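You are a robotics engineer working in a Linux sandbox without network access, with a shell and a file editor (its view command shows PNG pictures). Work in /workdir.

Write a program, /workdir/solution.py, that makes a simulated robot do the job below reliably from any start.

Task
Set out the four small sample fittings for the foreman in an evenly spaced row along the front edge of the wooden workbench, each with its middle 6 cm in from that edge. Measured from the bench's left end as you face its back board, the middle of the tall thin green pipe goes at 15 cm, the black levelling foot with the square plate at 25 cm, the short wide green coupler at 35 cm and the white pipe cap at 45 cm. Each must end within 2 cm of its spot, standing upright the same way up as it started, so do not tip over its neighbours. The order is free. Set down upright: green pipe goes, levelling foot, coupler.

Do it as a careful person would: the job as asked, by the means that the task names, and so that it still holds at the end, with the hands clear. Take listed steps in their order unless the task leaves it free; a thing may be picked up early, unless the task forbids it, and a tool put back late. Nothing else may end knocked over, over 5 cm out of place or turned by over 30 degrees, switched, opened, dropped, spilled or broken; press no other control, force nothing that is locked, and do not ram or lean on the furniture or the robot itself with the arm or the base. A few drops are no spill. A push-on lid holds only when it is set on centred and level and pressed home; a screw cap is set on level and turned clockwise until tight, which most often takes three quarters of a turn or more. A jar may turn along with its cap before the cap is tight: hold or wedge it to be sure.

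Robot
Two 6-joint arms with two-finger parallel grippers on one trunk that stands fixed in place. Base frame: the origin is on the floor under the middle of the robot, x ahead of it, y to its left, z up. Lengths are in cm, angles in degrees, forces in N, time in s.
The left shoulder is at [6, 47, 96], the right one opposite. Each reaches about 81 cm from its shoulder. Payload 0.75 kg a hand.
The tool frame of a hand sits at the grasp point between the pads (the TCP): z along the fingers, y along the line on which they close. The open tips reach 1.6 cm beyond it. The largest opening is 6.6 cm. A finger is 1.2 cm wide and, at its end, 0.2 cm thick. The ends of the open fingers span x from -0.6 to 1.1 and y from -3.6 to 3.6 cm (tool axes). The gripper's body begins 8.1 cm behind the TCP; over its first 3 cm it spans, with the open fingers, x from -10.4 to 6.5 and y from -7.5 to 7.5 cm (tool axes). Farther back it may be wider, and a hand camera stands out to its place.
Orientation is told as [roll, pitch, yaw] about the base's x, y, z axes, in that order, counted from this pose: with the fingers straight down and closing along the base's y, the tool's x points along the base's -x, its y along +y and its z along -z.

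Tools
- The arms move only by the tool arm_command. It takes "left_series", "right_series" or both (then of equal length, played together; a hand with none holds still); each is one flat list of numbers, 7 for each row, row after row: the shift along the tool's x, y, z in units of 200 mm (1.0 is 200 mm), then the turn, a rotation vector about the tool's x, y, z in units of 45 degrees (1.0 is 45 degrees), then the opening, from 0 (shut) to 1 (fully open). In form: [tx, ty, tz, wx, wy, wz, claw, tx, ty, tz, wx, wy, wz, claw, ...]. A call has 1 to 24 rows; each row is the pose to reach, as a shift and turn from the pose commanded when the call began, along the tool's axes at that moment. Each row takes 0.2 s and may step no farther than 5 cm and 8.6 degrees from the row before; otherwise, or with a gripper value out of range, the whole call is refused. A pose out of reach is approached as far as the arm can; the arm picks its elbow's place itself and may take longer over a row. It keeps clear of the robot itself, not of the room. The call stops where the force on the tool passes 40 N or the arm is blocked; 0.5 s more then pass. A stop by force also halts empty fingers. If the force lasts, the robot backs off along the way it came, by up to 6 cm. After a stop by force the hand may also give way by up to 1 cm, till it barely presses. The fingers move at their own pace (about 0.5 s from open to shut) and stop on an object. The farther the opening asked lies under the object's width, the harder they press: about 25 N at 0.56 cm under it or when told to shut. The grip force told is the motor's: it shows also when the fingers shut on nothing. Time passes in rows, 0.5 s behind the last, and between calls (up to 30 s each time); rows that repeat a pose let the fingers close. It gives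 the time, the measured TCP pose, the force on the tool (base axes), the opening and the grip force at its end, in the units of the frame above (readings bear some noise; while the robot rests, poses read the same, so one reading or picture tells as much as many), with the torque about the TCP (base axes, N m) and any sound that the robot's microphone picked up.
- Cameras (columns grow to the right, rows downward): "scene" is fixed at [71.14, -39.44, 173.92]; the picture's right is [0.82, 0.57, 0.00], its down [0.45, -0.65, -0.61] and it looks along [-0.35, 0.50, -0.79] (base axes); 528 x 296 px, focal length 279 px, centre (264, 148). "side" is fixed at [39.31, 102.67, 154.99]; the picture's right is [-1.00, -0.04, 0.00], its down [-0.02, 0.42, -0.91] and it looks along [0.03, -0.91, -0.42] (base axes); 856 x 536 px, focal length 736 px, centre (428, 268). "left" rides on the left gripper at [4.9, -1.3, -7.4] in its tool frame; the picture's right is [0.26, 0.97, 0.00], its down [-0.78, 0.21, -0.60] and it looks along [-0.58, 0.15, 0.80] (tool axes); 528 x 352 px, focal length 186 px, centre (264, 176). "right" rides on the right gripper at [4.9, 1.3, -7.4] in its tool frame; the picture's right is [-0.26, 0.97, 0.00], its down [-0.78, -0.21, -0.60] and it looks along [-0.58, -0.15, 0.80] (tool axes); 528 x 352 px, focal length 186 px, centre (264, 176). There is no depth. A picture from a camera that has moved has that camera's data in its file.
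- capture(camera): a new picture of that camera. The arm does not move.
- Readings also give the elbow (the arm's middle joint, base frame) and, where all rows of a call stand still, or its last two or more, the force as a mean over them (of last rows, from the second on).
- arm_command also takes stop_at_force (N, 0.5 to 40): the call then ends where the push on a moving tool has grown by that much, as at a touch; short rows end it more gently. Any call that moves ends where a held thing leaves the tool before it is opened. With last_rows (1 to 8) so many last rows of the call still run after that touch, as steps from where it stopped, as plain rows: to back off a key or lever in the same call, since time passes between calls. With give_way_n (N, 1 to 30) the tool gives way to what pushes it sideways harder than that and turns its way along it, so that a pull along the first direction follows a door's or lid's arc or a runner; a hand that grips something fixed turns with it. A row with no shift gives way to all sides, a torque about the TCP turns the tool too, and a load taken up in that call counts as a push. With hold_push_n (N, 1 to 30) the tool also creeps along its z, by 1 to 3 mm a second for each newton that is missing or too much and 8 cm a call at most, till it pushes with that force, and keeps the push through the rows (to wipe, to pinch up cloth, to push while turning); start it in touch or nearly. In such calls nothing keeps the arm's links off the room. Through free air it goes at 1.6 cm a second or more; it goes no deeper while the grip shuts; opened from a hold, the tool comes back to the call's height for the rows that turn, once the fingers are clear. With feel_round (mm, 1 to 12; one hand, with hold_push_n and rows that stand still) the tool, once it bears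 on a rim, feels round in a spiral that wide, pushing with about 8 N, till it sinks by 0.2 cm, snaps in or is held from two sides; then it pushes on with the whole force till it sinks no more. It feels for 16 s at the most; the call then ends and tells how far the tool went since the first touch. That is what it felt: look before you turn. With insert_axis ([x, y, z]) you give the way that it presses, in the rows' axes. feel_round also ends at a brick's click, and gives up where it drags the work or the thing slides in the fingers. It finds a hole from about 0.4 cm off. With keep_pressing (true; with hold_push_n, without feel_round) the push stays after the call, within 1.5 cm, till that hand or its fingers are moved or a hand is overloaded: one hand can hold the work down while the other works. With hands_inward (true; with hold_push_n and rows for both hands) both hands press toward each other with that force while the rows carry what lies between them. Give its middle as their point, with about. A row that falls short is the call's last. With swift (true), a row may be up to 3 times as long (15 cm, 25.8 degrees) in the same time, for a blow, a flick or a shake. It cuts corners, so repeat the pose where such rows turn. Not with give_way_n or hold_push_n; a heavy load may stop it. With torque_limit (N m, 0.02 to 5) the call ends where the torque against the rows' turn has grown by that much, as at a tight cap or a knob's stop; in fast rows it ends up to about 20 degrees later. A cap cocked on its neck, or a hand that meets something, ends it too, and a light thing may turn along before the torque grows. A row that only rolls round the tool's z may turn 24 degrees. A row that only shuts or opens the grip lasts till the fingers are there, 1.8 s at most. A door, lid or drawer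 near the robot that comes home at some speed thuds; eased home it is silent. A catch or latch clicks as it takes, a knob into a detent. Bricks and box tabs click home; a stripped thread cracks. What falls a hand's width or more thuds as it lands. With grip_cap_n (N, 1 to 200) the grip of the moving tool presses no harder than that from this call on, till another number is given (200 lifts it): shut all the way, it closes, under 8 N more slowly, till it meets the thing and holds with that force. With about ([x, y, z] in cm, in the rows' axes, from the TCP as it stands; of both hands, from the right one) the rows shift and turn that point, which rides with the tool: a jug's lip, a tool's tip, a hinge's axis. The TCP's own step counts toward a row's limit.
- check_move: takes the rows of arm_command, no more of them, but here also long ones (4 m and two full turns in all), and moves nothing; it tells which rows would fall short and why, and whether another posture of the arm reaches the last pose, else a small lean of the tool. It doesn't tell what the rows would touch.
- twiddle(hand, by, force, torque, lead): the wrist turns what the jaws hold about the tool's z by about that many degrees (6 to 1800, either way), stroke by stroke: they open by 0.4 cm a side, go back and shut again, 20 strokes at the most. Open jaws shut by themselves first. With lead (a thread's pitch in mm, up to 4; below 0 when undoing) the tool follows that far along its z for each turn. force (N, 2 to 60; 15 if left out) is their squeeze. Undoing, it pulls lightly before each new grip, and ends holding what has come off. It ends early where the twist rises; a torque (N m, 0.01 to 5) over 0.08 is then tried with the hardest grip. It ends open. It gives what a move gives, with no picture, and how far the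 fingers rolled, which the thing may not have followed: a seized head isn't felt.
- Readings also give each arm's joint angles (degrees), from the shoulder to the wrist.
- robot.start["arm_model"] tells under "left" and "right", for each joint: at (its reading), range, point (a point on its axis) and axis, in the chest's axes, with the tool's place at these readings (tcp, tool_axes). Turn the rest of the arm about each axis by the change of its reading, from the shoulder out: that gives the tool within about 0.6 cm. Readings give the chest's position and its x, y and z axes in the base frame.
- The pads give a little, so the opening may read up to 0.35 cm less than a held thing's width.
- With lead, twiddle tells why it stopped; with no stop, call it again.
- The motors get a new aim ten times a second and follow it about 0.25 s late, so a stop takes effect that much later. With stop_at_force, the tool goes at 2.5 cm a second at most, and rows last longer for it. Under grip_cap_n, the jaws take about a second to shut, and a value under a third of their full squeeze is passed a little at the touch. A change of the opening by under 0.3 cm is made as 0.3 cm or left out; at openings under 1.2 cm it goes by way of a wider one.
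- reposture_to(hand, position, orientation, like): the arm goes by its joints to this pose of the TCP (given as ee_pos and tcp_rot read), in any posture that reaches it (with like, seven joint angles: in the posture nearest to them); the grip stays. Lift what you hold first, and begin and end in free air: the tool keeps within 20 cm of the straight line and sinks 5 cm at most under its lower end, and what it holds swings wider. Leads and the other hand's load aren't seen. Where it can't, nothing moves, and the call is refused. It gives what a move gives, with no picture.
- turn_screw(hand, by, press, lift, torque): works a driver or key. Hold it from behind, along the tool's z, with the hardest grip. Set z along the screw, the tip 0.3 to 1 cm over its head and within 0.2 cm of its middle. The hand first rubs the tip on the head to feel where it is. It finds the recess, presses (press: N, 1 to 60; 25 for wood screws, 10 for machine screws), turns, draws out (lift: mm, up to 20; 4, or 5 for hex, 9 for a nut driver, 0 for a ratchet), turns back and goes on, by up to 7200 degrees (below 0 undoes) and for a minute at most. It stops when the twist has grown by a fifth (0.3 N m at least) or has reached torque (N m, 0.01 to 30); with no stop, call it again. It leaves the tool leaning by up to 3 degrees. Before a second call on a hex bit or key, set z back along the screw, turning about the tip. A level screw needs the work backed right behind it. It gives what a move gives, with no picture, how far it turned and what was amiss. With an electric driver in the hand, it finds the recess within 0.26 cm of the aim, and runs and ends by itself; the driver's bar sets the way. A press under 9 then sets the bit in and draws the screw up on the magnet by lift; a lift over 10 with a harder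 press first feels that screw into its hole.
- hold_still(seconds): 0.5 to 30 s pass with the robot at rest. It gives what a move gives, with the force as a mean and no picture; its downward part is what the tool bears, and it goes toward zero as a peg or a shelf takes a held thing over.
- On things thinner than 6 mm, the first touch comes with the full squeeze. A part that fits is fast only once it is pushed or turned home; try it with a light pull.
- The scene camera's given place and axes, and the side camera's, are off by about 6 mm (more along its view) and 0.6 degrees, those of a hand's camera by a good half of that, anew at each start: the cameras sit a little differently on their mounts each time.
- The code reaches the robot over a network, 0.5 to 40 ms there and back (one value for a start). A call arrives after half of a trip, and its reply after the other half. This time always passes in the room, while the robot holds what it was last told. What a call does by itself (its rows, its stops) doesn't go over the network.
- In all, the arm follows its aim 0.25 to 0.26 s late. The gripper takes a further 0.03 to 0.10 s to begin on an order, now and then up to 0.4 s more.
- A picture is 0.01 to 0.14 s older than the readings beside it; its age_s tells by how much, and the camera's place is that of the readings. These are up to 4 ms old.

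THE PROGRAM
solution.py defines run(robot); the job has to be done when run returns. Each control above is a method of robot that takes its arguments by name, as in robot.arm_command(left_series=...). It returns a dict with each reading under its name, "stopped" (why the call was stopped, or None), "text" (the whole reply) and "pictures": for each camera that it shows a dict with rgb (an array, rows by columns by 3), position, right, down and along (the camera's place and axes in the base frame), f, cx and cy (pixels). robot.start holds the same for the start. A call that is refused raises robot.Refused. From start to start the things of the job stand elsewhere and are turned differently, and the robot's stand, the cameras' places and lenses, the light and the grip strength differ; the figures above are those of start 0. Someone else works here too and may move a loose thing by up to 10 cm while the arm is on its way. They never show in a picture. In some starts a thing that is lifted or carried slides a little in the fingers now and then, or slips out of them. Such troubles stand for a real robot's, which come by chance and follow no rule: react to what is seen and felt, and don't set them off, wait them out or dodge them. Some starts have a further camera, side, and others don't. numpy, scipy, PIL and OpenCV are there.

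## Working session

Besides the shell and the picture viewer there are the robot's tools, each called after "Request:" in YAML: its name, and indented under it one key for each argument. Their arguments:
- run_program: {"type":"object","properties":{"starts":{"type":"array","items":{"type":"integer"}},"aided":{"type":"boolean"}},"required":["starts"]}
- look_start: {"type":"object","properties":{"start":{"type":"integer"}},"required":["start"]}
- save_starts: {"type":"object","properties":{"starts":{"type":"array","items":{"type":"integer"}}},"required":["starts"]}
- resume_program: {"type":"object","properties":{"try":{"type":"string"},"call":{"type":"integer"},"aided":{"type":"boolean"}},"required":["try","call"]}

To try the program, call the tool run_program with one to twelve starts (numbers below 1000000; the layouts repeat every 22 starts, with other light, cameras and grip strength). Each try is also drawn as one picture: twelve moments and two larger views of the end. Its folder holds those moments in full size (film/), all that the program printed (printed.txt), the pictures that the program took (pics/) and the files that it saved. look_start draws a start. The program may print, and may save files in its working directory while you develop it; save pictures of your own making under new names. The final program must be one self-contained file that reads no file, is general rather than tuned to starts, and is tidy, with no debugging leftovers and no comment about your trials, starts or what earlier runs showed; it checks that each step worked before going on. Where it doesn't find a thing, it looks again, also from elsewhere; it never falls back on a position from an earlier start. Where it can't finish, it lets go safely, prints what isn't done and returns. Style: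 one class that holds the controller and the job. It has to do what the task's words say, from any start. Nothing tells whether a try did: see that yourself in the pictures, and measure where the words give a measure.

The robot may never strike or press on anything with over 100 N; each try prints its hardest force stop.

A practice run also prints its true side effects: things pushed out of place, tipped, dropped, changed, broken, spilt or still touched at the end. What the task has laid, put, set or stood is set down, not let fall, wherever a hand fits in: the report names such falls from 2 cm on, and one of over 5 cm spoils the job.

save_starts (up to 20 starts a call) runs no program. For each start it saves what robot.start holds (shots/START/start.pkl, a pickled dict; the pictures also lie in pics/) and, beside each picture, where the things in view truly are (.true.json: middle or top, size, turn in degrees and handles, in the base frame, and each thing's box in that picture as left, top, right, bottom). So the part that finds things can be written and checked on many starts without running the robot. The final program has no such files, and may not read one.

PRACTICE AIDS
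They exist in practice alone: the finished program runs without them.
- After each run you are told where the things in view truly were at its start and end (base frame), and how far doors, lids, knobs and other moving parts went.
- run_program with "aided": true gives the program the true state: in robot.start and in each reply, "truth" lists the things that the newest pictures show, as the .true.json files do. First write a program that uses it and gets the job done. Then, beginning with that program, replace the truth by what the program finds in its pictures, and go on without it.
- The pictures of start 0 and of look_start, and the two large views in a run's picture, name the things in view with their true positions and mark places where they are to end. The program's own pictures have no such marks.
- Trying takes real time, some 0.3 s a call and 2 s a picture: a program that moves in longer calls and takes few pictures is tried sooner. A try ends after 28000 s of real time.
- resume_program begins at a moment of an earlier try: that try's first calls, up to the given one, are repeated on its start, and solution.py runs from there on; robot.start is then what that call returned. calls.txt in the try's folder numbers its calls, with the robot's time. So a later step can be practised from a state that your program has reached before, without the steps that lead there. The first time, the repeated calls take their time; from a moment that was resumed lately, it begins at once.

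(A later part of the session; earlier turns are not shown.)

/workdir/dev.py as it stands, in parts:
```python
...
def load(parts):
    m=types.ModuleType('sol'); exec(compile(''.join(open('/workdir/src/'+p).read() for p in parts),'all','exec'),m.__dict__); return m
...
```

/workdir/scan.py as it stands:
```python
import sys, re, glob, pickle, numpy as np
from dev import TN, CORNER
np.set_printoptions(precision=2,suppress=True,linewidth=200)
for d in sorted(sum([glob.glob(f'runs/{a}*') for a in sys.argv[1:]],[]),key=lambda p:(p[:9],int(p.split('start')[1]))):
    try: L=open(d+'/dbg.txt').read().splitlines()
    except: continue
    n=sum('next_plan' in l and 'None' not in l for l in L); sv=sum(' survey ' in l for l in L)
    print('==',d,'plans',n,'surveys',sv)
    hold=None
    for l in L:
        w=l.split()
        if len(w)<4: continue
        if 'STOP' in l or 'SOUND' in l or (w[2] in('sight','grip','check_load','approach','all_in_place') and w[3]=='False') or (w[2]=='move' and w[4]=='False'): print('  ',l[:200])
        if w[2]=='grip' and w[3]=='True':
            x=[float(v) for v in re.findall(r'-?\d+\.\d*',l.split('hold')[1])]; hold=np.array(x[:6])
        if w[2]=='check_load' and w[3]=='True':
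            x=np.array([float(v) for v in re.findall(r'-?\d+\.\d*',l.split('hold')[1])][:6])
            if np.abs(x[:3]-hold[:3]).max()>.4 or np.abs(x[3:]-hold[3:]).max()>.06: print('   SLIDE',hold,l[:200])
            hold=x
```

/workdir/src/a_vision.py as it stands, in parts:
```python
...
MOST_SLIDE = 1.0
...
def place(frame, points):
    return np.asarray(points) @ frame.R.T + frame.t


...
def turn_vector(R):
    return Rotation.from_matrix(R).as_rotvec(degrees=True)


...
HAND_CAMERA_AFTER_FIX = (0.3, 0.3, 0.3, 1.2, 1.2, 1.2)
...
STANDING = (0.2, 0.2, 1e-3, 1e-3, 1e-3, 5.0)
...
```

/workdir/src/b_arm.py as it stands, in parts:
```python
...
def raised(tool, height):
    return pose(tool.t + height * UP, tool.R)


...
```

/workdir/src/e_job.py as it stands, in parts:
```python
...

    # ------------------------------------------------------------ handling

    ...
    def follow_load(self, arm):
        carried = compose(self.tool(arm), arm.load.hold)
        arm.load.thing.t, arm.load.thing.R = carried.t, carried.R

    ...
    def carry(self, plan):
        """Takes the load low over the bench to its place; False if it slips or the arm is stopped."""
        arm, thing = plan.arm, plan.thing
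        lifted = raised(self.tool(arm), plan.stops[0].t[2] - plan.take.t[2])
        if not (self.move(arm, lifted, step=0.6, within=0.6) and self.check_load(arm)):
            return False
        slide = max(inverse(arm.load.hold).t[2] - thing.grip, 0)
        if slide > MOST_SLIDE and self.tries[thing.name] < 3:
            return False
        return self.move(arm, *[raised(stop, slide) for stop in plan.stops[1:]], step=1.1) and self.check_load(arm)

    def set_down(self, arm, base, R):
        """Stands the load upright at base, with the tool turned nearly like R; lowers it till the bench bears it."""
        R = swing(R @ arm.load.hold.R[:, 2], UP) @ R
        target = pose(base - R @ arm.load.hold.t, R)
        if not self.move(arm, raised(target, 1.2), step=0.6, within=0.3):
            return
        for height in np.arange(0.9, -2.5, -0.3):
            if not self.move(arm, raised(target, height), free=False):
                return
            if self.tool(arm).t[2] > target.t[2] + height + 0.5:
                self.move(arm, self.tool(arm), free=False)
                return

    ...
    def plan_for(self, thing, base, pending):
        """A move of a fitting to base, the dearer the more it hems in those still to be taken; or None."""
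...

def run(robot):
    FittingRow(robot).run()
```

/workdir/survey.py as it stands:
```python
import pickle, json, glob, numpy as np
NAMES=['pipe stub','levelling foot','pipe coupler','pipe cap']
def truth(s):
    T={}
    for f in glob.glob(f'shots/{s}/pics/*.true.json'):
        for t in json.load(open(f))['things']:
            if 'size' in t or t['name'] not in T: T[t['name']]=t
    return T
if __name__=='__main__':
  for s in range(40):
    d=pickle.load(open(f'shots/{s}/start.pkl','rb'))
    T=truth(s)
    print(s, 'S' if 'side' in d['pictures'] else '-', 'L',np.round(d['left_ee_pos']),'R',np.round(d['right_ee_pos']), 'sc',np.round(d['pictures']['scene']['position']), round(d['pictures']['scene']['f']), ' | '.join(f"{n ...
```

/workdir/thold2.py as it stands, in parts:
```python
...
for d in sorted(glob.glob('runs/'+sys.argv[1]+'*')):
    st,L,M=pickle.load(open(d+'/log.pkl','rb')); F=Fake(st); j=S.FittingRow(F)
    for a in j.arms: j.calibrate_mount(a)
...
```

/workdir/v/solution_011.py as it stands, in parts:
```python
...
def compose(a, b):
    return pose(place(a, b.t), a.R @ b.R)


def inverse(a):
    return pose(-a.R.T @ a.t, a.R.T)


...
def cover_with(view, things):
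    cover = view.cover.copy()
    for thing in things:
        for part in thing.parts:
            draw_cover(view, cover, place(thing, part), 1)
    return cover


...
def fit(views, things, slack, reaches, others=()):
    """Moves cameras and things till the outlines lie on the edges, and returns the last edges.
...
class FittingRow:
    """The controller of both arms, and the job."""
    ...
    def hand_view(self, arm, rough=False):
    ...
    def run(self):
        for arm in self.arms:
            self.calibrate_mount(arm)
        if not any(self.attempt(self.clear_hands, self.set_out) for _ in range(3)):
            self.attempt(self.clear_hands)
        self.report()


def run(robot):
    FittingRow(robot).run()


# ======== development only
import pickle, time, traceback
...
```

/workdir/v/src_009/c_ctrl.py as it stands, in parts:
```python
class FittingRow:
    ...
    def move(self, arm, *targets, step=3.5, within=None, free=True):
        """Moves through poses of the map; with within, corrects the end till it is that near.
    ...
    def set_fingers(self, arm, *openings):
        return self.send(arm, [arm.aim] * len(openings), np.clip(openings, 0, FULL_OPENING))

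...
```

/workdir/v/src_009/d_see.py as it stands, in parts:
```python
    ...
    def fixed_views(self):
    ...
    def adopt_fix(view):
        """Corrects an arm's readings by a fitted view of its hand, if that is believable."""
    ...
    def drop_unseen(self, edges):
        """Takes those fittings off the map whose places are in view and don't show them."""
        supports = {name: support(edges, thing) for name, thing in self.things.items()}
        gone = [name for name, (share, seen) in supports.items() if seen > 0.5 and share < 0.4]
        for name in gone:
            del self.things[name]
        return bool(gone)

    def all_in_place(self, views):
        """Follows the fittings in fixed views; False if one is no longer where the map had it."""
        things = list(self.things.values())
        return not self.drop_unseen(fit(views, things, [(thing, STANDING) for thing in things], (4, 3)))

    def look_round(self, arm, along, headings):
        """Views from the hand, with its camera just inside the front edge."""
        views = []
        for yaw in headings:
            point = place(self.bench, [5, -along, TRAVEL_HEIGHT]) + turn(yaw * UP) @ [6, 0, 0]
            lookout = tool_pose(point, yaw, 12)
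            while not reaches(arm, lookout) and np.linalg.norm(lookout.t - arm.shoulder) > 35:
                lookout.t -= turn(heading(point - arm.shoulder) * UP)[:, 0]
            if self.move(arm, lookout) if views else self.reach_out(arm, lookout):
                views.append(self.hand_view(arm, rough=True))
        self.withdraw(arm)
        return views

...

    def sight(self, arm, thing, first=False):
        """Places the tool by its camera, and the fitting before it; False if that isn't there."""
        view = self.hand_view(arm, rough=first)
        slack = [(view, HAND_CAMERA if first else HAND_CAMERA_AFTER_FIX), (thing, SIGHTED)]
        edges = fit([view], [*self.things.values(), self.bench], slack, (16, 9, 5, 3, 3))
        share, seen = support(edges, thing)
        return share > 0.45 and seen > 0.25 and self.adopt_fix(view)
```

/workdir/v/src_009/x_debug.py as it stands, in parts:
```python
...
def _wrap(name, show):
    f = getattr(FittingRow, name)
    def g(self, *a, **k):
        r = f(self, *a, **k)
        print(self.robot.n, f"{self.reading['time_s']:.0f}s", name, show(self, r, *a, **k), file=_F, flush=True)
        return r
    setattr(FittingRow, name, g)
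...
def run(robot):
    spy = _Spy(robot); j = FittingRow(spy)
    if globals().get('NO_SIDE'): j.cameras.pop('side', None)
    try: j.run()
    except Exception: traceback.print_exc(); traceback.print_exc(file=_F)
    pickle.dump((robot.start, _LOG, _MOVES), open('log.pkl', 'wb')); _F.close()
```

```bash
cd /workdir && cat > thover.py <<'E'
from dev import *
import glob,copy as cp
from multiprocessing import Pool
class Replay:
    Refused=KeyError
    def __init__(s,st,L): s.start=st; s.L=L; s.n=0
    def __getattr__(s,name):
        def call(**k):
            nm,_,o=s.L[s.n]; s.n+=1; assert nm==name; return o
        return call
SIGS=[(0.3,0.3,0.3,1.2,1.2,1.2),(0.5,0.5,0.3,1.5,1.5,1.5)]
def one(d):
    S=types.ModuleType('s'); src=open('v/solution_011.py').read(); exec(src[:src.index('# ======== development')],S.__dict__)
    st,L,M=pickle.load(open(d+'/log.pkl','rb')); R=Replay(st,L); j=S.FittingRow(R); rows=[]; cur={}
    sd=j.set_down; rf=j.refresh
    def set_down(arm,base,Rr):
        thing=arm.load.thing; R.n-=1; v0=j.hand_view(arm); cur.clear(); cur.update(thing=thing,base=base,pred=[])
        for sig in SIGS:
            v=cp.copy(v0); others=[t for t in j.things.values() if t is not thing]
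            v.cover=S.cover_with(v,[thing]); 
            e=S.fit([v],others+[j.bench],[(v,sig)],(16,9,5,3,3))
            tool=S.compose(v,S.inverse(arm.mount)); cur['pred'].append(np.r_[(S.compose(tool,arm.load.hold).t-thing.t),sum(x.hits for x in e[:-1]),e[-1].hits])
        sd(arm,base,Rr)
    def refresh():
        rf(); t=j.things[cur['thing'].name]; rows.append((d[-4:],t.name[-4:],(t.t-cur['base'])[:2],cur['pred']))
    j.set_down=set_down; j.refresh=refresh; j.report=lambda:None; j.run(); return rows
if __name__=='__main__':
    rows=sum(Pool(6).map(one,sorted(glob.glob('runs/011*'))),[])
    for r in rows: print(r[0],r[1],r[2],*r[3])
    E=np.array([r[2] for r in rows]); print('now',E.mean(0),E.std(0),np.linalg.norm(E,axis=1).max())
    for i in range(len(SIGS)):
        D=E-np.array([r[3][i][:2] for r in rows]); print(SIGS[i],D.mean(0),D.std(0),np.linalg.norm(D,axis=1).max())
E
nproc; time OMP_NUM_THREADS=1 python3 thover.py
```

```text
2
1100 pipe [ 0.3  -0.31] [-0.14 -0.12  0.15 36.   25.  ] [-0.14 -0.1   0.14 36.   25.  ]
1100  cap [0.27 0.01] [ 0.01 -0.23 -0.33 29.   42.  ] [ 0.01 -0.25 -0.34 28.   43.  ]
1100 foot [0.14 0.13] [-0.02  0.21 -0.07 32.   15.  ] [-0.01  0.24 -0.09 32.   16.  ]
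1100 pler [ 0.19 -0.22] [ 0.03 -0.08  0.2  30.   45.  ] [ 0.03 -0.07  0.2  30.   45.  ]
1101 foot [0.3  0.08] [ 0.05 -0.03  0.04 78.   34.  ] [ 0.05 -0.03  0.04 78.   34.  ]
1101 pipe [ 0.07 -0.29] [-0.19 -0.14 -0.11 56.   42.  ] [-0.2  -0.16 -0.12 56.   42.  ]
1101  cap [-0.05  0.34] [-0.15 -0.02 -0.19 51.    0.  ] [-0.15 -0.02 -0.18 52.    0.  ]
1101 pler [0.24 0.1 ] [ 0.08  0.1   0.15 40.   42.  ] [ 0.08  0.09  0.16 39.   43.  ]
1102 foot [0.07 0.34] [-0.02  0.07  0.04  6.   44.  ] [-0.02  0.09  0.03  6.   44.  ]
1102 pipe [ 0.42 -0.34] [-0.01 -0.13 -0.08 58.   52.  ] [-0.02 -0.14 -0.08 58.   52.  ]
1102 pler [0.06 0.28] [-0.16  0.25  0.1  89.    9.  ] [-0.17  0.26  0.1  89.    9.  ]
1102  cap [0.31 0.13] [-0.09  0.07  0.04 60.    4.  ] [-0.11  0.07  0.05 60.    4.  ]
1103 foot [-0.09  0.41] [-0.26  0.29  0.07 54.   28.  ] [-0.26  0.31  0.06 54.   28.  ]
1103 pipe [ 0.3  -0.15] [ 0.02  0.   -0.06 59.   45.  ] [ 0.02  0.01 -0.06 59.   45.  ]
1103  cap [ 0.16 -0.03] [-0.04 -0.09 -0.14 78.    6.  ] [-0.03 -0.13 -0.14 82.    6.  ]
1103 pler [-0.08 -0.14] [-0.09 -0.16 -0.1  47.   16.  ] [-0.14 -0.12 -0.07 47.   17.  ]
1104 foot [0.24 0.08] [-0.03 -0.07  0.05 66.   43.  ] [-0.03 -0.06  0.05 66.   43.  ]
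1104 pler [0.16 0.1 ] [-0.03  0.   -0.06 75.   22.  ] [-0.03  0.01 -0.06 76.   22.  ]
1104 pipe [ 0.37 -0.43] [ 0.01 -0.19 -0.08 55.   28.  ] [ 0.01 -0.2  -0.08 54.   28.  ]
1104  cap [0.29 0.07] [-0.08 -0.04  0.02 62.    0.  ] [-0.08 -0.05  0.03 62.    0.  ]
1105 foot [0.26 0.24] [-0.09  0.1   0.13 38.   49.  ] [-0.09  0.1   0.13 38.   49.  ]
1105 pipe [ 0.19 -0.31] [-0.1   0.14 -0.05 67.   51.  ] [-0.1   0.16 -0.07 67.   51.  ]
1105 pler [0.24 0.99] [ 0.09  0.92  0.03 90.   11.  ] [ 0.09  0.93  0.02 90.   11.  ]
1105  cap [0.14 0.15] [-0.1   0.13 -0.   47.    0.  ] [-0.11  0.15 -0.01 47.    0.  ]
1106 foot [0.11 0.02] [-0.07 -0.02  0.17 32.   27.  ] [-0.09  0.04  0.18 32.   27.  ]
1106 pipe [ 0.39 -0.33] [-0.04 -0.04  0.11 89.   35.  ] [-0.04 -0.05  0.11 89.   35.  ]
1106 pler [-0.2   0.02] [ -0.09   0.02  -0.04 134.    32.  ] [ -0.09   0.02  -0.04 134.    33.  ]
1106  cap [0.27 0.11] [-0.04  0.16 -0.05 90.    9.  ] [-0.04  0.16 -0.05 90.    9.  ]
1107 foot [0.05 0.19] [ -0.04  -0.07  -0.01 103.    34.  ] [ -0.04  -0.07  -0.01 103.    34.  ]
1107 pipe [ 0.32 -0.16] [-0.01 -0.12 -0.08 68.   67.  ] [-0.01 -0.13 -0.08 67.   67.  ]
1107 pler [ 0.15 -0.1 ] [-0.   -0.19  0.12 52.   11.  ] [ 0.01 -0.21  0.14 52.   11.  ]
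1107  cap [0.04 0.11] [-0.1   0.04 -0.1  78.   17.  ] [-0.1   0.04 -0.1  78.   17.  ]
1108 foot [0.1 0.4] [-0.13 -0.02  0.    0.   49.  ] [-0.14 -0.02 -0.    0.   49.  ]
1108 pipe [ 0.21 -0.53] [-0.06 -0.12 -0.14 63.   49.  ] [-0.06 -0.12 -0.14 63.   49.  ]
1108  cap [0.61 0.11] [ 0.13  0.08 -0.09 26.    0.  ] [ 0.13  0.09 -0.07 26.    0.  ]
1108 pler [-0.04  0.13] [ 0.01 -0.02 -0.04  3.   51.  ] [ 0.01 -0.02 -0.04  3.   51.  ]
1109 pipe [ 0.23 -0.25] [ 0.1  -0.07 -0.07  8.   32.  ] [ 0.11 -0.08 -0.06  8.   32.  ]
1109 foot [0.05 0.2 ] [-0.14 -0.03 -0.02 41.   24.  ] [-0.13 -0.05 -0.02 42.   25.  ]
1109 pler [0.21 0.52] [ 0.12  0.18  0.01 81.   11.  ] [ 0.13  0.18  0.02 81.   11.  ]
1109  cap [0.24 0.59] [  0.13   0.45   0.47 110.    14.  ] [  0.13   0.46   0.47 111.    14.  ]
1110 pler [-0.15 -0.05] [0.21 0.27 0.46 0.   5.  ] [0.22 0.29 0.42 0.   5.  ]
1110  cap [0.22 0.44] [-0.12  0.08 -0.02 33.    6.  ] [-0.13  0.08 -0.02 33.    6.  ]
1110 foot [-0.08 -0.26] [-0.16 -0.03 -0.07 50.   31.  ] [-0.17 -0.01 -0.06 50.   31.  ]
1110 pipe [ 0.08 -0.42] [ -0.33   0.06   0.17 121.    16.  ] [ -0.33   0.06   0.16 121.    16.  ]
1111 pipe [ 0.06 -0.14] [-0.09  0.09 -0.02  0.   27.  ] [-0.1   0.13 -0.04  0.   27.  ]
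1111 foot [0.18 0.42] [-0.08  0.14  0.05 91.   25.  ] [-0.09  0.16  0.04 91.   25.  ]
1111 pler [0.07 0.3 ] [-0.15  0.13 -0.06 73.    4.  ] [-0.19  0.13 -0.06 72.    4.  ]
1111  cap [0.16 0.  ] [-0.01 -0.04 -0.09 59.    3.  ] [-0.01 -0.05 -0.09 59.    3.  ]
now [0.16 0.05] [0.15 0.3 ] 1.0224862238932662
(0.3, 0.3, 0.3, 1.2, 1.2, 1.2) [0.21 0.01] [0.15 0.21] 0.6270668871708412
(0.5, 0.5, 0.3, 1.5, 1.5, 1.5) [0.21 0.01] [0.15 0.22] 0.6286043305992194
real	0m57.864s
user	1m48.980s
sys	0m3.513s
```

```bash
cd /workdir && cat moved2.py; python3 moved2.py 011 | cut -c1-200; ls runs/011_start1105; head -c 600 runs/011_start1105/printed.txt
```

```text
import sys,glob,re
from dev import *
from survey import truth
for d in sorted(sum([glob.glob(f'runs/{a}*') for a in sys.argv[1:]],[])):
    s=int(d.split('start')[1]); T={**truth(s%22+22),**truth(s%22)}; C=np.array(CORNER[s%22])
    l=next(l for l in open(d+'/dbg.txt') if ' survey ' in l); e=[]
    for n,k in TN.items():
        m=re.search(re.escape(n[-4:])+r' \[(.*?)\]',l); e.append(np.array(m[1].split(),float)-(np.array(T[k]['centre'][:2])-C) if m else [99,99])
    print(s,np.abs(e).max().round(2),end=' | ')
1100 0.24 | 1101 0.22 | 1102 0.34 | 1103 0.27 | 1104 0.15 | 1105 0.22 | 1106 0.27 | 1107 0.33 | 1108 0.28 | 1109 0.19 | 1110 0.29 | 1111 0.28 | 
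calls.txt
dbg.txt
film
film.png
log.pkl
pics
printed.txt
solution.py
Done: the green pipe is 0.3 cm from its spot.
Done: the levelling foot is 0.4 cm from its spot.
Done: the green coupler is 1.1 cm from its spot.
Done: the pipe cap is 0.2 cm from its spot.
```

```bash
cd /workdir && python3 - <<'E'
p='/workdir/src/d_see.py'; s=open(p).read()
old=s[s.index('    def all_in_place('):s.index('    def look_round(')]
new='''    def loads(self):
        return [arm.load.thing for arm in self.arms if arm.load]

    def standing(self):
        return [thing for thing in self.things.values() if all(thing is not load for load in self.loads())]

    def all_in_place(self, views):
        """Follows the standing fittings in fixed views; False if one is no longer where the map had it."""
        things = self.standing()
        edges = fit(views, things, [(thing, STANDING) for thing in things], (4, 3), self.loads()) if things else []
        return not self.drop_unseen(edges)

'''
s=s.replace(old,new)
s+='''
    def locate_hand(self, arm):
        """Places a loaded hand anew, by the bench's edges and the fittings that stand round it."""
        self.follow_load(arm)
        view = self.hand_view(arm)
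        fit([view], [*self.standing(), self.bench], [(view, HAND_CAMERA_AFTER_FIX)], (16, 9, 5, 3, 3), self.loads())
        self.adopt_fix(view)
'''
p2='/workdir/src/e_job.py'; e=open(p2).read()
ref=e[:e.index('    # ------------------------------------------------------------ handling')]
e='\n'+e[len(ref):]
s=s.replace('\n    def sight(',ref.rstrip('\n')+'\n\n    def sight(')
open(p,'w').write(s)
e=e.replace('''        if slide > MOST_SLIDE and self.tries[thing.name] < 3:
            return False
''','''        if (slide > MOST_SLIDE and self.tries[thing.name] < 3) or not self.all_in_place(self.fixed_views()):
            return False
''').replace('''"""Takes the load low over the bench to its place; False if it slips or the arm is stopped."""''','''"""Takes the load low over the bench to its place; False if it slips or the way is no longer sure."""''')
e=e.replace('''        if not self.move(arm, raised(target, 1.2), step=0.6, within=0.3):
            return
        for height in np.arange(0.9, -2.5, -0.3):
''','''        for height in (1.7, 1.2):
            self.locate_hand(arm)
            if not self.move(arm, raised(target, height), step=0.6, within=0.3):
                return
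        for height in np.arange(0.9, -2.5, -0.3):
''')
open(p2,'w').write(e)

p='/workdir/src/x_debug.py'; s=open(p).read()
s=s.replace('''def run(robot):
''','''_wrap('locate_hand', lambda s, r, arm: f'shift {arm.shift} twist {np.round(turn_vector(arm.twist), 1)}')
def _troubles(j, spy):
    rng = np.random.default_rng(int(spy.start['pictures']['scene']['rgb'].sum())); done = set()
    if 'moved' in MODE:
        nxt = j.next_plan
        def next_plan(pending):
            p = nxt(pending)
            if p and p.thing.name not in done:
                done.add(p.thing.name); old = p.thing.t.copy()
                for _ in range(30):
                    a = rng.uniform(0, 6.3); p.thing.t = old + rng.choice([1.2, 2, 3, 5, 10]) * np.array([np.cos(a), np.sin(a), 0]); rel = place(inverse(j.bench), p.thing.t)
                    q = j.plan_for(p.thing, p.base, pending) if 4 < rel[0] < 26 and -56 < rel[1] < -3 else None
                    if q and all(o is p.thing or np.linalg.norm(o.t - p.thing.t) > o.radius + p.thing.radius + 1 for o in j.things.values()):
                        print('EMU moved', p.thing.name, old - p.thing.t, 'x', file=_F); return q
                p.thing.t = old
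            return p
        j.next_plan = next_plan
    if 'slip' in MODE:
        send = j.send
        def send2(arm, aims, op):
            if arm.load and arm.load.thing.name + 's' not in done and len(aims) > 5 and np.linalg.norm((aims[-1].t - arm.aim.t)[:2]) > 3:
                t = arm.load.thing; done.add(t.name + 's'); k = int(rng.integers(1, max(len(aims) - 4, 2))); op = list(op)
                for i in range(k, k + 3): op[i] = 2 * t.waist + 0.5
                print('EMU slip', t.name, k, len(aims), file=_F)
                if rng.random() < 0.5: return send(arm, aims, op)
                print('EMU stop x x', file=_F); send(arm, aims[:k + 4], op[:k + 4]); j.set_fingers(arm, op[0], op[0]); return False
            return send(arm, aims, op)
        j.send = send2
MODE = ''
def run(robot):
''').replace('''    if globals().get('NO_SIDE'): j.cameras.pop('side', None)
''','''    if 'noside' in MODE: j.cameras.pop('side', None)
    _troubles(j, spy)
''')
open(p,'w').write(s)
E
cat > build.sh <<'E'
#!/bin/bash
cd /workdir
cat src/a_vision.py src/b_arm.py src/c_ctrl.py src/d_see.py src/e_job.py > solution.py
if [ "$1" != final ]; then cat src/x_debug.py >> solution.py; echo "MODE = '$1'" >> solution.py; fi
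python3 -m py_compile solution.py
E
sed -i "s/if 'STOP' in l or/if 'EMU' in l or 'STOP' in l or/" scan.py
./build.sh noside_moved; sed -n '95,150p' src/d_see.py; head -12 src/e_job.py
```

```text
        return fit(fixed + hands, things, slack, (12, 8, 5, 3, 3))

    def survey(self):
        """Maps the bench and the fittings anew; looks from further places while something is missing."""
        fixed, hands = self.fixed_views(), []
        self.things = {}
        self.search(fixed)
        for lookouts in LOOKOUTS:
            if self.bench is None or not self.bench.seen:
                self.bench = find_bench(fixed + hands, list(self.things.values()))
            for arm, (along, headings) in zip(self.arms, lookouts):
                hands += self.look_round(arm, along, headings)
            for _ in range(2):
                self.drop_unseen(self.adjust(fixed, hands))
                if len(self.things) == len(FITTINGS):
                    break
                self.search(fixed + hands)
            self.bench = find_bench(fixed + hands, list(self.things.values()))
            if self.bench.seen and len(self.things) == len(FITTINGS):
                break
        self.adjust(fixed, hands, [self.bench])
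        self.cameras = {name: pose(view.t, view.R) for name, view in zip(self.cameras, fixed)}
        for view in hands:
            self.adopt_fix(view)

    def refresh(self):
        """Brings the map up to date with the arms parked."""
        views = self.fixed_views()
        self.all_in_place(views)
        if len(self.things) < len(FITTINGS):
            self.search(views)
            if len(self.things) < len(FITTINGS) or not self.all_in_place(views):
                self.survey()

    def sight(self, arm, thing, first=False):
        """Places the tool by its camera, and the fitting before it; False if that isn't there."""
        view = self.hand_view(arm, rough=first)
        slack = [(view, HAND_CAMERA if first else HAND_CAMERA_AFTER_FIX), (thing, SIGHTED)]
        edges = fit([view], [*self.things.values(), self.bench], slack, (16, 9, 5, 3, 3))
        share, seen = support(edges, thing)
        return share > 0.45 and seen > 0.25 and self.adopt_fix(view)

    def locate_hand(self, arm):
        """Places a loaded hand anew, by the bench's edges and the fittings that stand round it."""
        self.follow_load(arm)
        view = self.hand_view(arm)
        fit([view], [*self.standing(), self.bench], [(view, HAND_CAMERA_AFTER_FIX)], (16, 9, 5, 3, 3), self.loads())
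        self.adopt_fix(view)

    # ------------------------------------------------------------ handling

    def approach(self, plan):
        """Brings the open fingers round the fitting, looking on the way; False if things have changed."""
        arm, thing, planned = plan.arm, plan.thing, plan.thing.t.copy()

        def grasp(distance=0.0):
            return backed(pose(thing.t + thing.grip * UP, plan.take.R), distance)

        if not (self.reach_out(arm, entry(grasp())) and self.all_in_place(self.fixed_views())
                and self.sight(arm, thing, first=True)):
```

Request:
run_program:
  starts: [0,4,9,12,14,19]
  aided: true

```text
start 0: the program ran to its end; ended at 323 s after 232 calls; force stops 0; side effects: none; picture: runs/012_start0/film.png
truly, at the start (base frame, cm): pipe stub middle [63.4, 17.6, 94.5], turned -90.0 degrees; levelling foot middle [48.4, -2.9, 93.7], turned -127.0 degrees; pipe coupler middle [59.0, -19.0, 92.1], turned 10.0 degrees; pipe cap middle [48.1, -12.4, 91.8], turned 58.0 degrees
truly, at the end (base frame, cm): pipe stub middle [46.3, 14.7, 94.5], turned -99.0 degrees; framing bench top top [83.0, -90.0, 90.0], turned -90.0 degrees; levelling foot middle [46.1, 5.3, 93.7], turned -122.0 degrees; pipe coupler middle [46.1, -4.8, 92.1], turned 37.0 degrees; pipe cap middle [46.4, -14.5, 91.8], turned 57.0 degrees
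truly, parts that move: left screw slides from 0 (shut) to 31 (open) mm: 0 at the start, 0 to 0 on the way, 0 at the end; laser distance meter clear button slides from 0 (shut) to 4 (open) mm: -0 at the start, -0 to -0 on the way, -0 at the end; laser distance meter measure button slides from 0 (shut) to 4 (open) mm: -0 at the start, -0 to -0 on the way, -0 at the end; laser level switch turns from 0 (shut) to 50 (open) degrees: -0 at the start, -0 to -0 on the way, -0 at the end; moisture meter power button slides from 0 (shut) to 4 (open) mm: -0 at the start, -0 to -0 on the way, -0 at the end; drill driver chuck turns from 0 (shut) to 360 (open) degrees: -0 at the start, -0 to -0 on the way, -0 at the end; drill driver trigger slides from 0 (shut) to 8 (open) mm: -0 at the start, -0 to -0 on the way, -0 at the end; drill driver battery latch turns from 0 (shut) to 50 (open) degrees: 0 at the start, 0 to 0 on the way, 0 at the end
Done: the green pipe is 0.5 cm from its spot.
Done: the levelling foot is 0.4 cm from its spot.
Done: the green coupler is 0.1 cm from its spot.
Done: the pipe cap is 0.6 cm from its spot.

start 4: the program ran to its end; ended at 274 s after 184 calls; force stops 0; side effects: none; picture: runs/012_start4/film.png
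truly, at the start (base frame, cm): pipe stub middle [34.3, -0.9, 94.5], turned 175.0 degrees; levelling foot middle [48.7, -12.3, 93.7], turned -54.0 degrees; pipe coupler middle [40.2, -33.4, 92.1], turned -12.0 degrees; pipe cap middle [48.3, -28.6, 91.8], turned 14.0 degrees; drill driver chuck middle [61.9, -49.0, 111.7], turned to -0.0 degrees (shut 0.0, open 360.0); moisture meter power button middle [62.2, -26.3, 93.5], slid to -0.0 (shut 0.0, open 0.4)
truly, at the end (base frame, cm): pipe stub middle [36.2, -5.2, 94.5], turned 174.0 degrees; levelling foot middle [36.4, -14.5, 93.7], turned -46.0 degrees; pipe coupler middle [36.4, -24.6, 92.1], turned 6.0 degrees; pipe cap middle [36.0, -34.6, 91.8], turned 12.0 degrees
truly, parts that move: drill driver chuck turns from 0 (shut) to 360 (open) degrees: -0 at the start, -0 to -0 on the way, -0 at the end; moisture meter power button slides from 0 (shut) to 4 (open) mm: -0 at the start, -0 to -0 on the way, -0 at the end; laser distance meter clear button slides from 0 (shut) to 4 (open) mm: -0 at the start, -0 to -0 on the way, -0 at the end; laser distance meter measure button slides from 0 (shut) to 4 (open) mm: -0 at the start, -0 to -0 on the way, -0 at the end; drill driver trigger slides from 0 (shut) to 8 (open) mm: -0 at the start, -0 to -0 on the way, -0 at the end; drill driver direction switch slides from 0 (shut) to 12 (open) mm: 0 at the start, 0 to 0 on the way, 0 at the end; drill driver battery latch turns from 0 (shut) to 50 (open) degrees: 0 at the start, 0 to 0 on the way, 0 at the end; left screw slides from 0 (shut) to 31 (open) mm: 0 at the start, 0 to 0 on the way, 0 at the end
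Done: the green pipe is 0.3 cm from its spot.
Done: the levelling foot is 0.5 cm from its spot.
Done: the green coupler is 0.4 cm from its spot.
Done: the pipe cap is 0.2 cm from its spot.

start 9: the program ran to its end; ended at 303 s after 200 calls; force stops 0; side effects: none; picture: runs/012_start9/film.png
truly, at the start (base frame, cm): pipe stub middle [43.8, -0.2, 94.5], turned -113.0 degrees; levelling foot middle [52.3, -6.6, 93.7], turned -120.0 degrees; pipe coupler middle [39.1, -34.1, 92.1], turned 161.0 degrees; pipe cap middle [44.7, -23.3, 91.8], turned 65.0 degrees; drill driver chuck middle [61.9, -44.0, 111.7], turned to -0.0 degrees (shut 0.0, open 360.0); moisture meter power button middle [62.2, -21.3, 93.5], slid to -0.0 (shut 0.0, open 0.4); drill driver trigger middle [67.4, -42.0, 106.6], slid to -0.0 (shut 0.0, open 0.8); moisture meter middle [64.6, -20.9, 91.5], turned -80.0 degrees; drill driver battery latch middle [64.1, -43.1, 93.8], turned to 0.0 degrees (shut 0.0, open 50.0); drill driver direction switch middle [69.4, -41.9, 108.5], slid to 0.0 (shut 0.0, open 1.2); laser distance meter clear button middle [61.2, -8.6, 93.3], slid to -0.0 (shut 0.0, open 0.4); drill driver middle [70.8, -40.7, 104.9], turned 110.0 degrees; laser distance meter measure button middle [64.2, -8.9, 93.3], slid to -0.0 (shut 0.0, open 0.4); laser distance meter middle [65.0, -9.0, 91.4], turned -96.0 degrees; battery pack middle [70.0, -41.0, 92.6], turned 110.0 degrees
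truly, at the end (base frame, cm): pipe stub middle [36.3, -0.3, 94.5], turned -118.0 degrees; levelling foot middle [36.5, -9.9, 93.7], turned -110.0 degrees; pipe coupler middle [36.1, -19.8, 92.1], turned -173.0 degrees; pipe cap middle [36.1, -29.9, 91.8], turned 17.0 degrees
truly, parts that move: drill driver chuck turns from 0 (shut) to 360 (open) degrees: -0 at the start, -0 to -0 on the way, -0 at the end; moisture meter power button slides from 0 (shut) to 4 (open) mm: -0 at the start, -0 to -0 on the way, -0 at the end; drill driver trigger slides from 0 (shut) to 8 (open) mm: -0 at the start, -0 to -0 on the way, -0 at the end; drill driver battery latch turns from 0 (shut) to 50 (open) degrees: 0 at the start, 0 to 0 on the way, 0 at the end; drill driver direction switch slides from 0 (shut) to 12 (open) mm: 0 at the start, 0 to 0 on the way, 0 at the end; laser distance meter clear button slides from 0 (shut) to 4 (open) mm: -0 at the start, -0 to -0 on the way, -0 at the end; laser distance meter measure button slides from 0 (shut) to 4 (open) mm: -0 at the start, -0 to -0 on the way, -0 at the end; laser level switch turns from 0 (shut) to 50 (open) degrees: -0 at the start, -0 to -0 on the way, -0 at the end
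Done: the green pipe is 0.4 cm from its spot.
Done: the levelling foot is 0.5 cm from its spot.
Done: the green coupler is 0.2 cm from its spot.
Done: the pipe cap is 0.1 cm from its spot.

start 12: the program ran to its end; ended at 314 s after 204 calls; force stops 0; side effects: none; picture: runs/012_start12/film.png
truly, at the start (base frame, cm): pipe stub middle [60.2, 16.8, 94.5], turned 40.0 degrees; framing bench top top [78.0, -95.0, 90.0], turned -90.0 degrees; levelling foot middle [55.4, -9.1, 93.7], turned 88.0 degrees; pipe coupler middle [46.9, -23.3, 92.1], turned 87.0 degrees; pipe cap middle [45.0, -15.7, 91.8], turned 4.0 degrees; drill driver chuck middle [66.9, -34.0, 111.7], turned to -0.0 degrees (shut 0.0, open 360.0); moisture meter power button middle [67.2, -11.3, 93.5], slid to -0.0 (shut 0.0, open 0.4); moisture meter middle [69.6, -10.9, 91.5], turned -80.0 degrees; laser distance meter clear button middle [66.2, 1.4, 93.3], slid to -0.0 (shut 0.0, open 0.4); drill driver trigger middle [72.4, -32.0, 106.6], slid to -0.0 (shut 0.0, open 0.8); drill driver battery latch middle [69.1, -33.1, 93.8], turned to 0.0 degrees (shut 0.0, open 50.0)
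truly, at the end (base frame, cm): pipe stub middle [41.4, 9.6, 94.5], turned 22.0 degrees; framing bench top top [78.0, -95.0, 90.0], turned -90.0 degrees; levelling foot middle [41.2, 0.3, 93.7], turned 104.0 degrees; pipe coupler middle [41.1, -9.8, 92.1], turned 166.0 degrees; pipe cap middle [41.1, -19.8, 91.8], turned 20.0 degrees
truly, parts that move: drill driver chuck turns from 0 (shut) to 360 (open) degrees: -0 at the start, -0 to -0 on the way, -0 at the end; moisture meter power button slides from 0 (shut) to 4 (open) mm: -0 at the start, -0 to -0 on the way, -0 at the end; laser distance meter clear button slides from 0 (shut) to 4 (open) mm: -0 at the start, -0 to -0 on the way, -0 at the end; drill driver trigger slides from 0 (shut) to 8 (open) mm: -0 at the start, -0 to -0 on the way, -0 at the end; drill driver battery latch turns from 0 (shut) to 50 (open) degrees: 0 at the start, 0 to 0 on the way, 0 at the end; laser distance meter measure button slides from 0 (shut) to 4 (open) mm: -0 at the start, -0 to -0 on the way, -0 at the end; laser level switch turns from 0 (shut) to 50 (open) degrees: -0 at the start, -0 to -0 on the way, -0 at the end; spare battery latch turns from 0 (shut) to 50 (open) degrees: -0 at the start, -0 to -0 on the way, -0 at the end
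Done: the green pipe is 0.5 cm from its spot.
Done: the levelling foot is 0.4 cm from its spot.
Done: the green coupler is 0.1 cm from its spot.
Done: the pipe cap is 0.1 cm from its spot.

start 14: the program ran to its end; ended at 285 s after 191 calls; force stops 0; side effects: none; picture: runs/012_start14/film.png
truly, at the start (base frame, cm): pipe stub middle [61.7, 14.3, 94.5], turned -100.0 degrees; levelling foot middle [48.8, 0.4, 93.7], turned 103.0 degrees; pipe coupler middle [51.9, -26.1, 92.1], turned -165.0 degrees; pipe cap middle [55.1, -7.9, 91.8], turned -18.0 degrees; drill driver chuck middle [71.9, -29.0, 111.7], turned to -0.0 degrees (shut 0.0, open 360.0)
truly, at the end (base frame, cm): pipe stub middle [46.4, 15.0, 94.5], turned -107.0 degrees; levelling foot middle [45.8, 4.9, 93.7], turned 105.0 degrees; pipe coupler middle [46.0, -4.9, 92.1], turned -136.0 degrees; pipe cap middle [46.5, -14.7, 91.8], turned -17.0 degrees
truly, parts that move: drill driver chuck turns from 0 (shut) to 360 (open) degrees: -0 at the start, -0 to -0 on the way, -0 at the end; laser distance meter clear button slides from 0 (shut) to 4 (open) mm: -0 at the start, -0 to -0 on the way, -0 at the end; laser distance meter measure button slides from 0 (shut) to 4 (open) mm: -0 at the start, -0 to -0 on the way, -0 at the end; moisture meter power button slides from 0 (shut) to 4 (open) mm: -0 at the start, -0 to -0 on the way, -0 at the end; laser level switch turns from 0 (shut) to 50 (open) degrees: -0 at the start, -0 to -0 on the way, -0 at the end; drill driver trigger slides from 0 (shut) to 8 (open) mm: -0 at the start, -0 to -0 on the way, -0 at the end; drill driver battery latch turns from 0 (shut) to 50 (open) degrees: 0 at the start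, 0 to 0 on the way, 0 at the end; drill driver direction switch slides from 0 (shut) to 12 (open) mm: 0 at the start, 0 to 0 on the way, 0 at the end
Done: the green pipe is 0.4 cm from its spot.
Done: the levelling foot is 0.2 cm from its spot.
Done: the green coupler is 0.0 cm from its spot.
Done: the pipe cap is 0.5 cm from its spot.

start 19: the program ran to its end; ended at 279 s after 190 calls; force stops 0; side effects: none; picture: runs/012_start19/film.png
truly, at the start (base frame, cm): pipe stub middle [37.3, -15.3, 94.5], turned -54.0 degrees; levelling foot middle [44.0, -22.5, 93.7], turned 141.0 degrees; pipe coupler middle [44.7, -43.8, 92.1], turned -25.0 degrees; pipe cap middle [41.1, -32.1, 91.8], turned -20.0 degrees; drill driver chuck middle [61.9, -49.0, 111.7], turned to -0.0 degrees (shut 0.0, open 360.0); drill driver trigger middle [67.4, -47.0, 106.6], slid to -0.0 (shut 0.0, open 0.8); drill driver battery latch middle [64.1, -48.1, 93.8], turned to 0.0 degrees (shut 0.0, open 50.0); drill driver direction switch middle [69.5, -46.8, 108.5], slid to 0.0 (shut 0.0, open 1.2); drill driver middle [70.8, -45.7, 104.9], turned 110.0 degrees; moisture meter power button middle [62.2, -26.3, 93.5], slid to -0.0 (shut 0.0, open 0.4); battery pack middle [70.0, -46.0, 92.6], turned 110.0 degrees; left screw middle [64.5, -70.0, 98.1], slid to 0.0 (shut 0.0, open 3.1); moisture meter middle [64.6, -25.9, 91.5], turned -80.0 degrees; laser distance meter clear button middle [61.2, -13.6, 93.3], slid to -0.0 (shut 0.0, open 0.4)
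truly, at the end (base frame, cm): pipe stub middle [36.2, -4.6, 94.5], turned -25.0 degrees; levelling foot middle [36.3, -14.9, 93.7], turned 155.0 degrees; pipe coupler middle [36.1, -24.6, 92.1], turned 32.0 degrees; pipe cap middle [36.3, -34.4, 91.8], turned -21.0 degrees
truly, parts that move: drill driver chuck turns from 0 (shut) to 360 (open) degrees: -0 at the start, -0 to -0 on the way, -0 at the end; drill driver trigger slides from 0 (shut) to 8 (open) mm: -0 at the start, -0 to -0 on the way, -0 at the end; drill driver battery latch turns from 0 (shut) to 50 (open) degrees: 0 at the start, 0 to 0 on the way, 0 at the end; drill driver direction switch slides from 0 (shut) to 12 (open) mm: 0 at the start, 0 to 0 on the way, 0 at the end; moisture meter power button slides from 0 (shut) to 4 (open) mm: -0 at the start, -0 to -0 on the way, -0 at the end; left screw slides from 0 (shut) to 31 (open) mm: 0 at the start, 0 to 0 on the way, 0 at the end; laser distance meter clear button slides from 0 (shut) to 4 (open) mm: -0 at the start, -0 to -0 on the way, -0 at the end; laser distance meter measure button slides from 0 (shut) to 4 (open) mm: -0 at the start, -0 to -0 on the way, -0 at the end
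Done: the green pipe is 0.4 cm from its spot.
Done: the levelling foot is 0.3 cm from its spot.
Done: the green coupler is 0.3 cm from its spot.
Done: the pipe cap is 0.4 cm from its spot.
```

```bash
cd /workdir && python3 scan.py 012 | cut -c1-175
```

```text
== runs/012_start0 plans 7 surveys 2
   EMU moved green pipe [ 0.16 -3.    0.  ] x
   EMU moved pipe cap [0.76 2.9  0.  ] x
   57 93s all_in_place False [('foot', 1.0, 1.0), ('pipe', 1.0, 1.0), (' cap', 0.03, 1.0), ('pler', 0.91, 1.0)]
   57 93s approach False
   EMU moved levelling foot [ 0.4  -1.13  0.  ] x
   EMU moved green coupler [-0.42  1.12  0.  ] x
   175 236s all_in_place False [('foot', 1.0, 1.0), ('pipe', 1.0, 1.0), ('pler', 0.39, 1.0), (' cap', 0.0, 0.0)]
   175 236s approach False
== runs/012_start4 plans 7 surveys 2
   EMU moved levelling foot [-5.02 -8.65  0.  ] x
   18 46s all_in_place False [('foot', 0.0, 1.0), ('pler', 0.97, 1.0), (' cap', 0.95, 1.0), ('pipe', 0.95, 1.0)]
   18 46s approach False
   EMU moved green coupler [ 4.02 -2.97  0.  ] x
   23 59s all_in_place False [('pler', 0.0, 1.0), (' cap', 0.95, 1.0), ('pipe', 0.98, 1.0), ('foot', 1.0, 1.0)]
   23 59s approach False
   EMU moved green pipe [-1.04 -0.6   0.  ] x
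   EMU moved pipe cap [ 2.94 -0.59  0.  ] x
   135 198s all_in_place False [(' cap', 0.07, 1.0), ('pipe', 0.98, 1.0), ('foot', 0.73, 1.0), ('pler', 0.94, 1.0)]
   135 198s approach False
== runs/012_start9 plans 8 surveys 2
   EMU moved green pipe [1.97 0.34 0.  ] x
   24 50s approach False
   EMU moved levelling foot [ 1.3  -4.83  0.  ] x
   67 111s all_in_place False [('foot', 0.0, 1.0), (' cap', 0.95, 1.0), ('pipe', 1.0, 0.29), ('pler', 0.69, 1.0)]
   67 111s approach False
   EMU moved green coupler [ 0.18 -1.99  0.  ] x
   109 169s all_in_place False [(' cap', 0.98, 1.0), ('pipe', 0.97, 1.0), ('pler', 0.09, 1.0), ('foot', 0.77, 1.0)]
   109 169s approach False
   EMU moved pipe cap [-9.93  1.2   0.  ] x
   148 222s all_in_place False [(' cap', 0.0, 0.74), ('pipe', 0.97, 1.0), ('foot', 0.77, 1.0), ('pler', 0.82, 1.0)]
   148 222s approach False
== runs/012_start12 plans 8 surveys 2
   EMU moved levelling foot [-1.28 -2.71  0.  ] x
   20 48s all_in_place False [('foot', 0.04, 1.0), ('pler', 1.0, 0.68), ('pipe', 0.91, 1.0), (' cap', 0.94, 0.59)]
   20 48s approach False
   EMU moved green pipe [1.99 0.23 0.  ] x
   26 63s all_in_place False [('pler', 1.0, 1.0), ('pipe', 0.0, 1.0), (' cap', 0.86, 1.0), ('foot', 1.0, 1.0)]
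   26 63s approach False
   EMU moved pipe cap [1.34 1.49 0.  ] x
   107 169s all_in_place False [('pler', 1.0, 1.0), (' cap', 0.21, 1.0), ('foot', 0.98, 0.98), ('pipe', 0.94, 1.0)]
   107 169s approach False
   EMU moved green coupler [0.36 1.97 0.  ] x
   149 228s all_in_place False [('pler', 0.38, 1.0), ('foot', 1.0, 0.98), ('pipe', 1.0, 1.0), (' cap', 1.0, 1.0)]
   149 228s approach False
== runs/012_start14 plans 6 surveys 2
   EMU moved levelling foot [0.03 1.2  0.  ] x
   EMU moved pipe cap [1.16 2.77 0.  ] x
   57 92s all_in_place False [('foot', 1.0, 1.0), (' cap', 0.35, 1.0), ('pipe', 1.0, 1.0), ('pler', 1.0, 1.0)]
   57 92s approach False
   EMU moved green pipe [-0.94 -1.77  0.  ] x
   SLIDE [ 2.82  0.    4.93 -0.5  -0.   -0.87] 75 118s check_load True ('pipe', 0.44, 0.71) w 2.36 hold [2.49 0.12 5.07] [-0.58 -0.02 -0.82] base [62.59 17.21 91.97] true [[61
   EMU moved green coupler [-2.64 -9.65  0.  ] x
   136 197s all_in_place False [('foot', 1.0, 0.92), ('pipe', 0.97, 1.0), ('pler', 0.0, 1.0), (' cap', 1.0, 1.0)]
   136 197s approach False
== runs/012_start19 plans 8 surveys 2
   EMU moved pipe cap [-1.8  -0.87  0.  ] x
   17 42s all_in_place False [('foot', 1.0, 1.0), ('pipe', 1.0, 1.0), ('pler', 1.0, 1.0), (' cap', 0.22, 1.0)]
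   17 42s approach False
   EMU moved green pipe [-0.29 -1.98  0.  ] x
   56 93s all_in_place False [('foot', 1.0, 1.0), ('pipe', 0.0, 1.0), ('pler', 0.94, 1.0), (' cap', 0.69, 1.0)]
   56 93s approach False
   EMU moved levelling foot [-6.54 -7.56  0.  ] x
   98 150s all_in_place False [('foot', 0.01, 1.0), ('pler', 0.94, 1.0), (' cap', 0.79, 0.69), ('pipe', 1.0, 1.0)]
   98 150s approach False
   EMU moved green coupler [-8.77 -4.8   0.  ] x
   139 202s all_in_place False [('pler', 0.0, 1.0), (' cap', 0.89, 1.0), ('pipe', 1.0, 1.0), ('foot', 0.74, 1.0)]
   139 202s approach False
```

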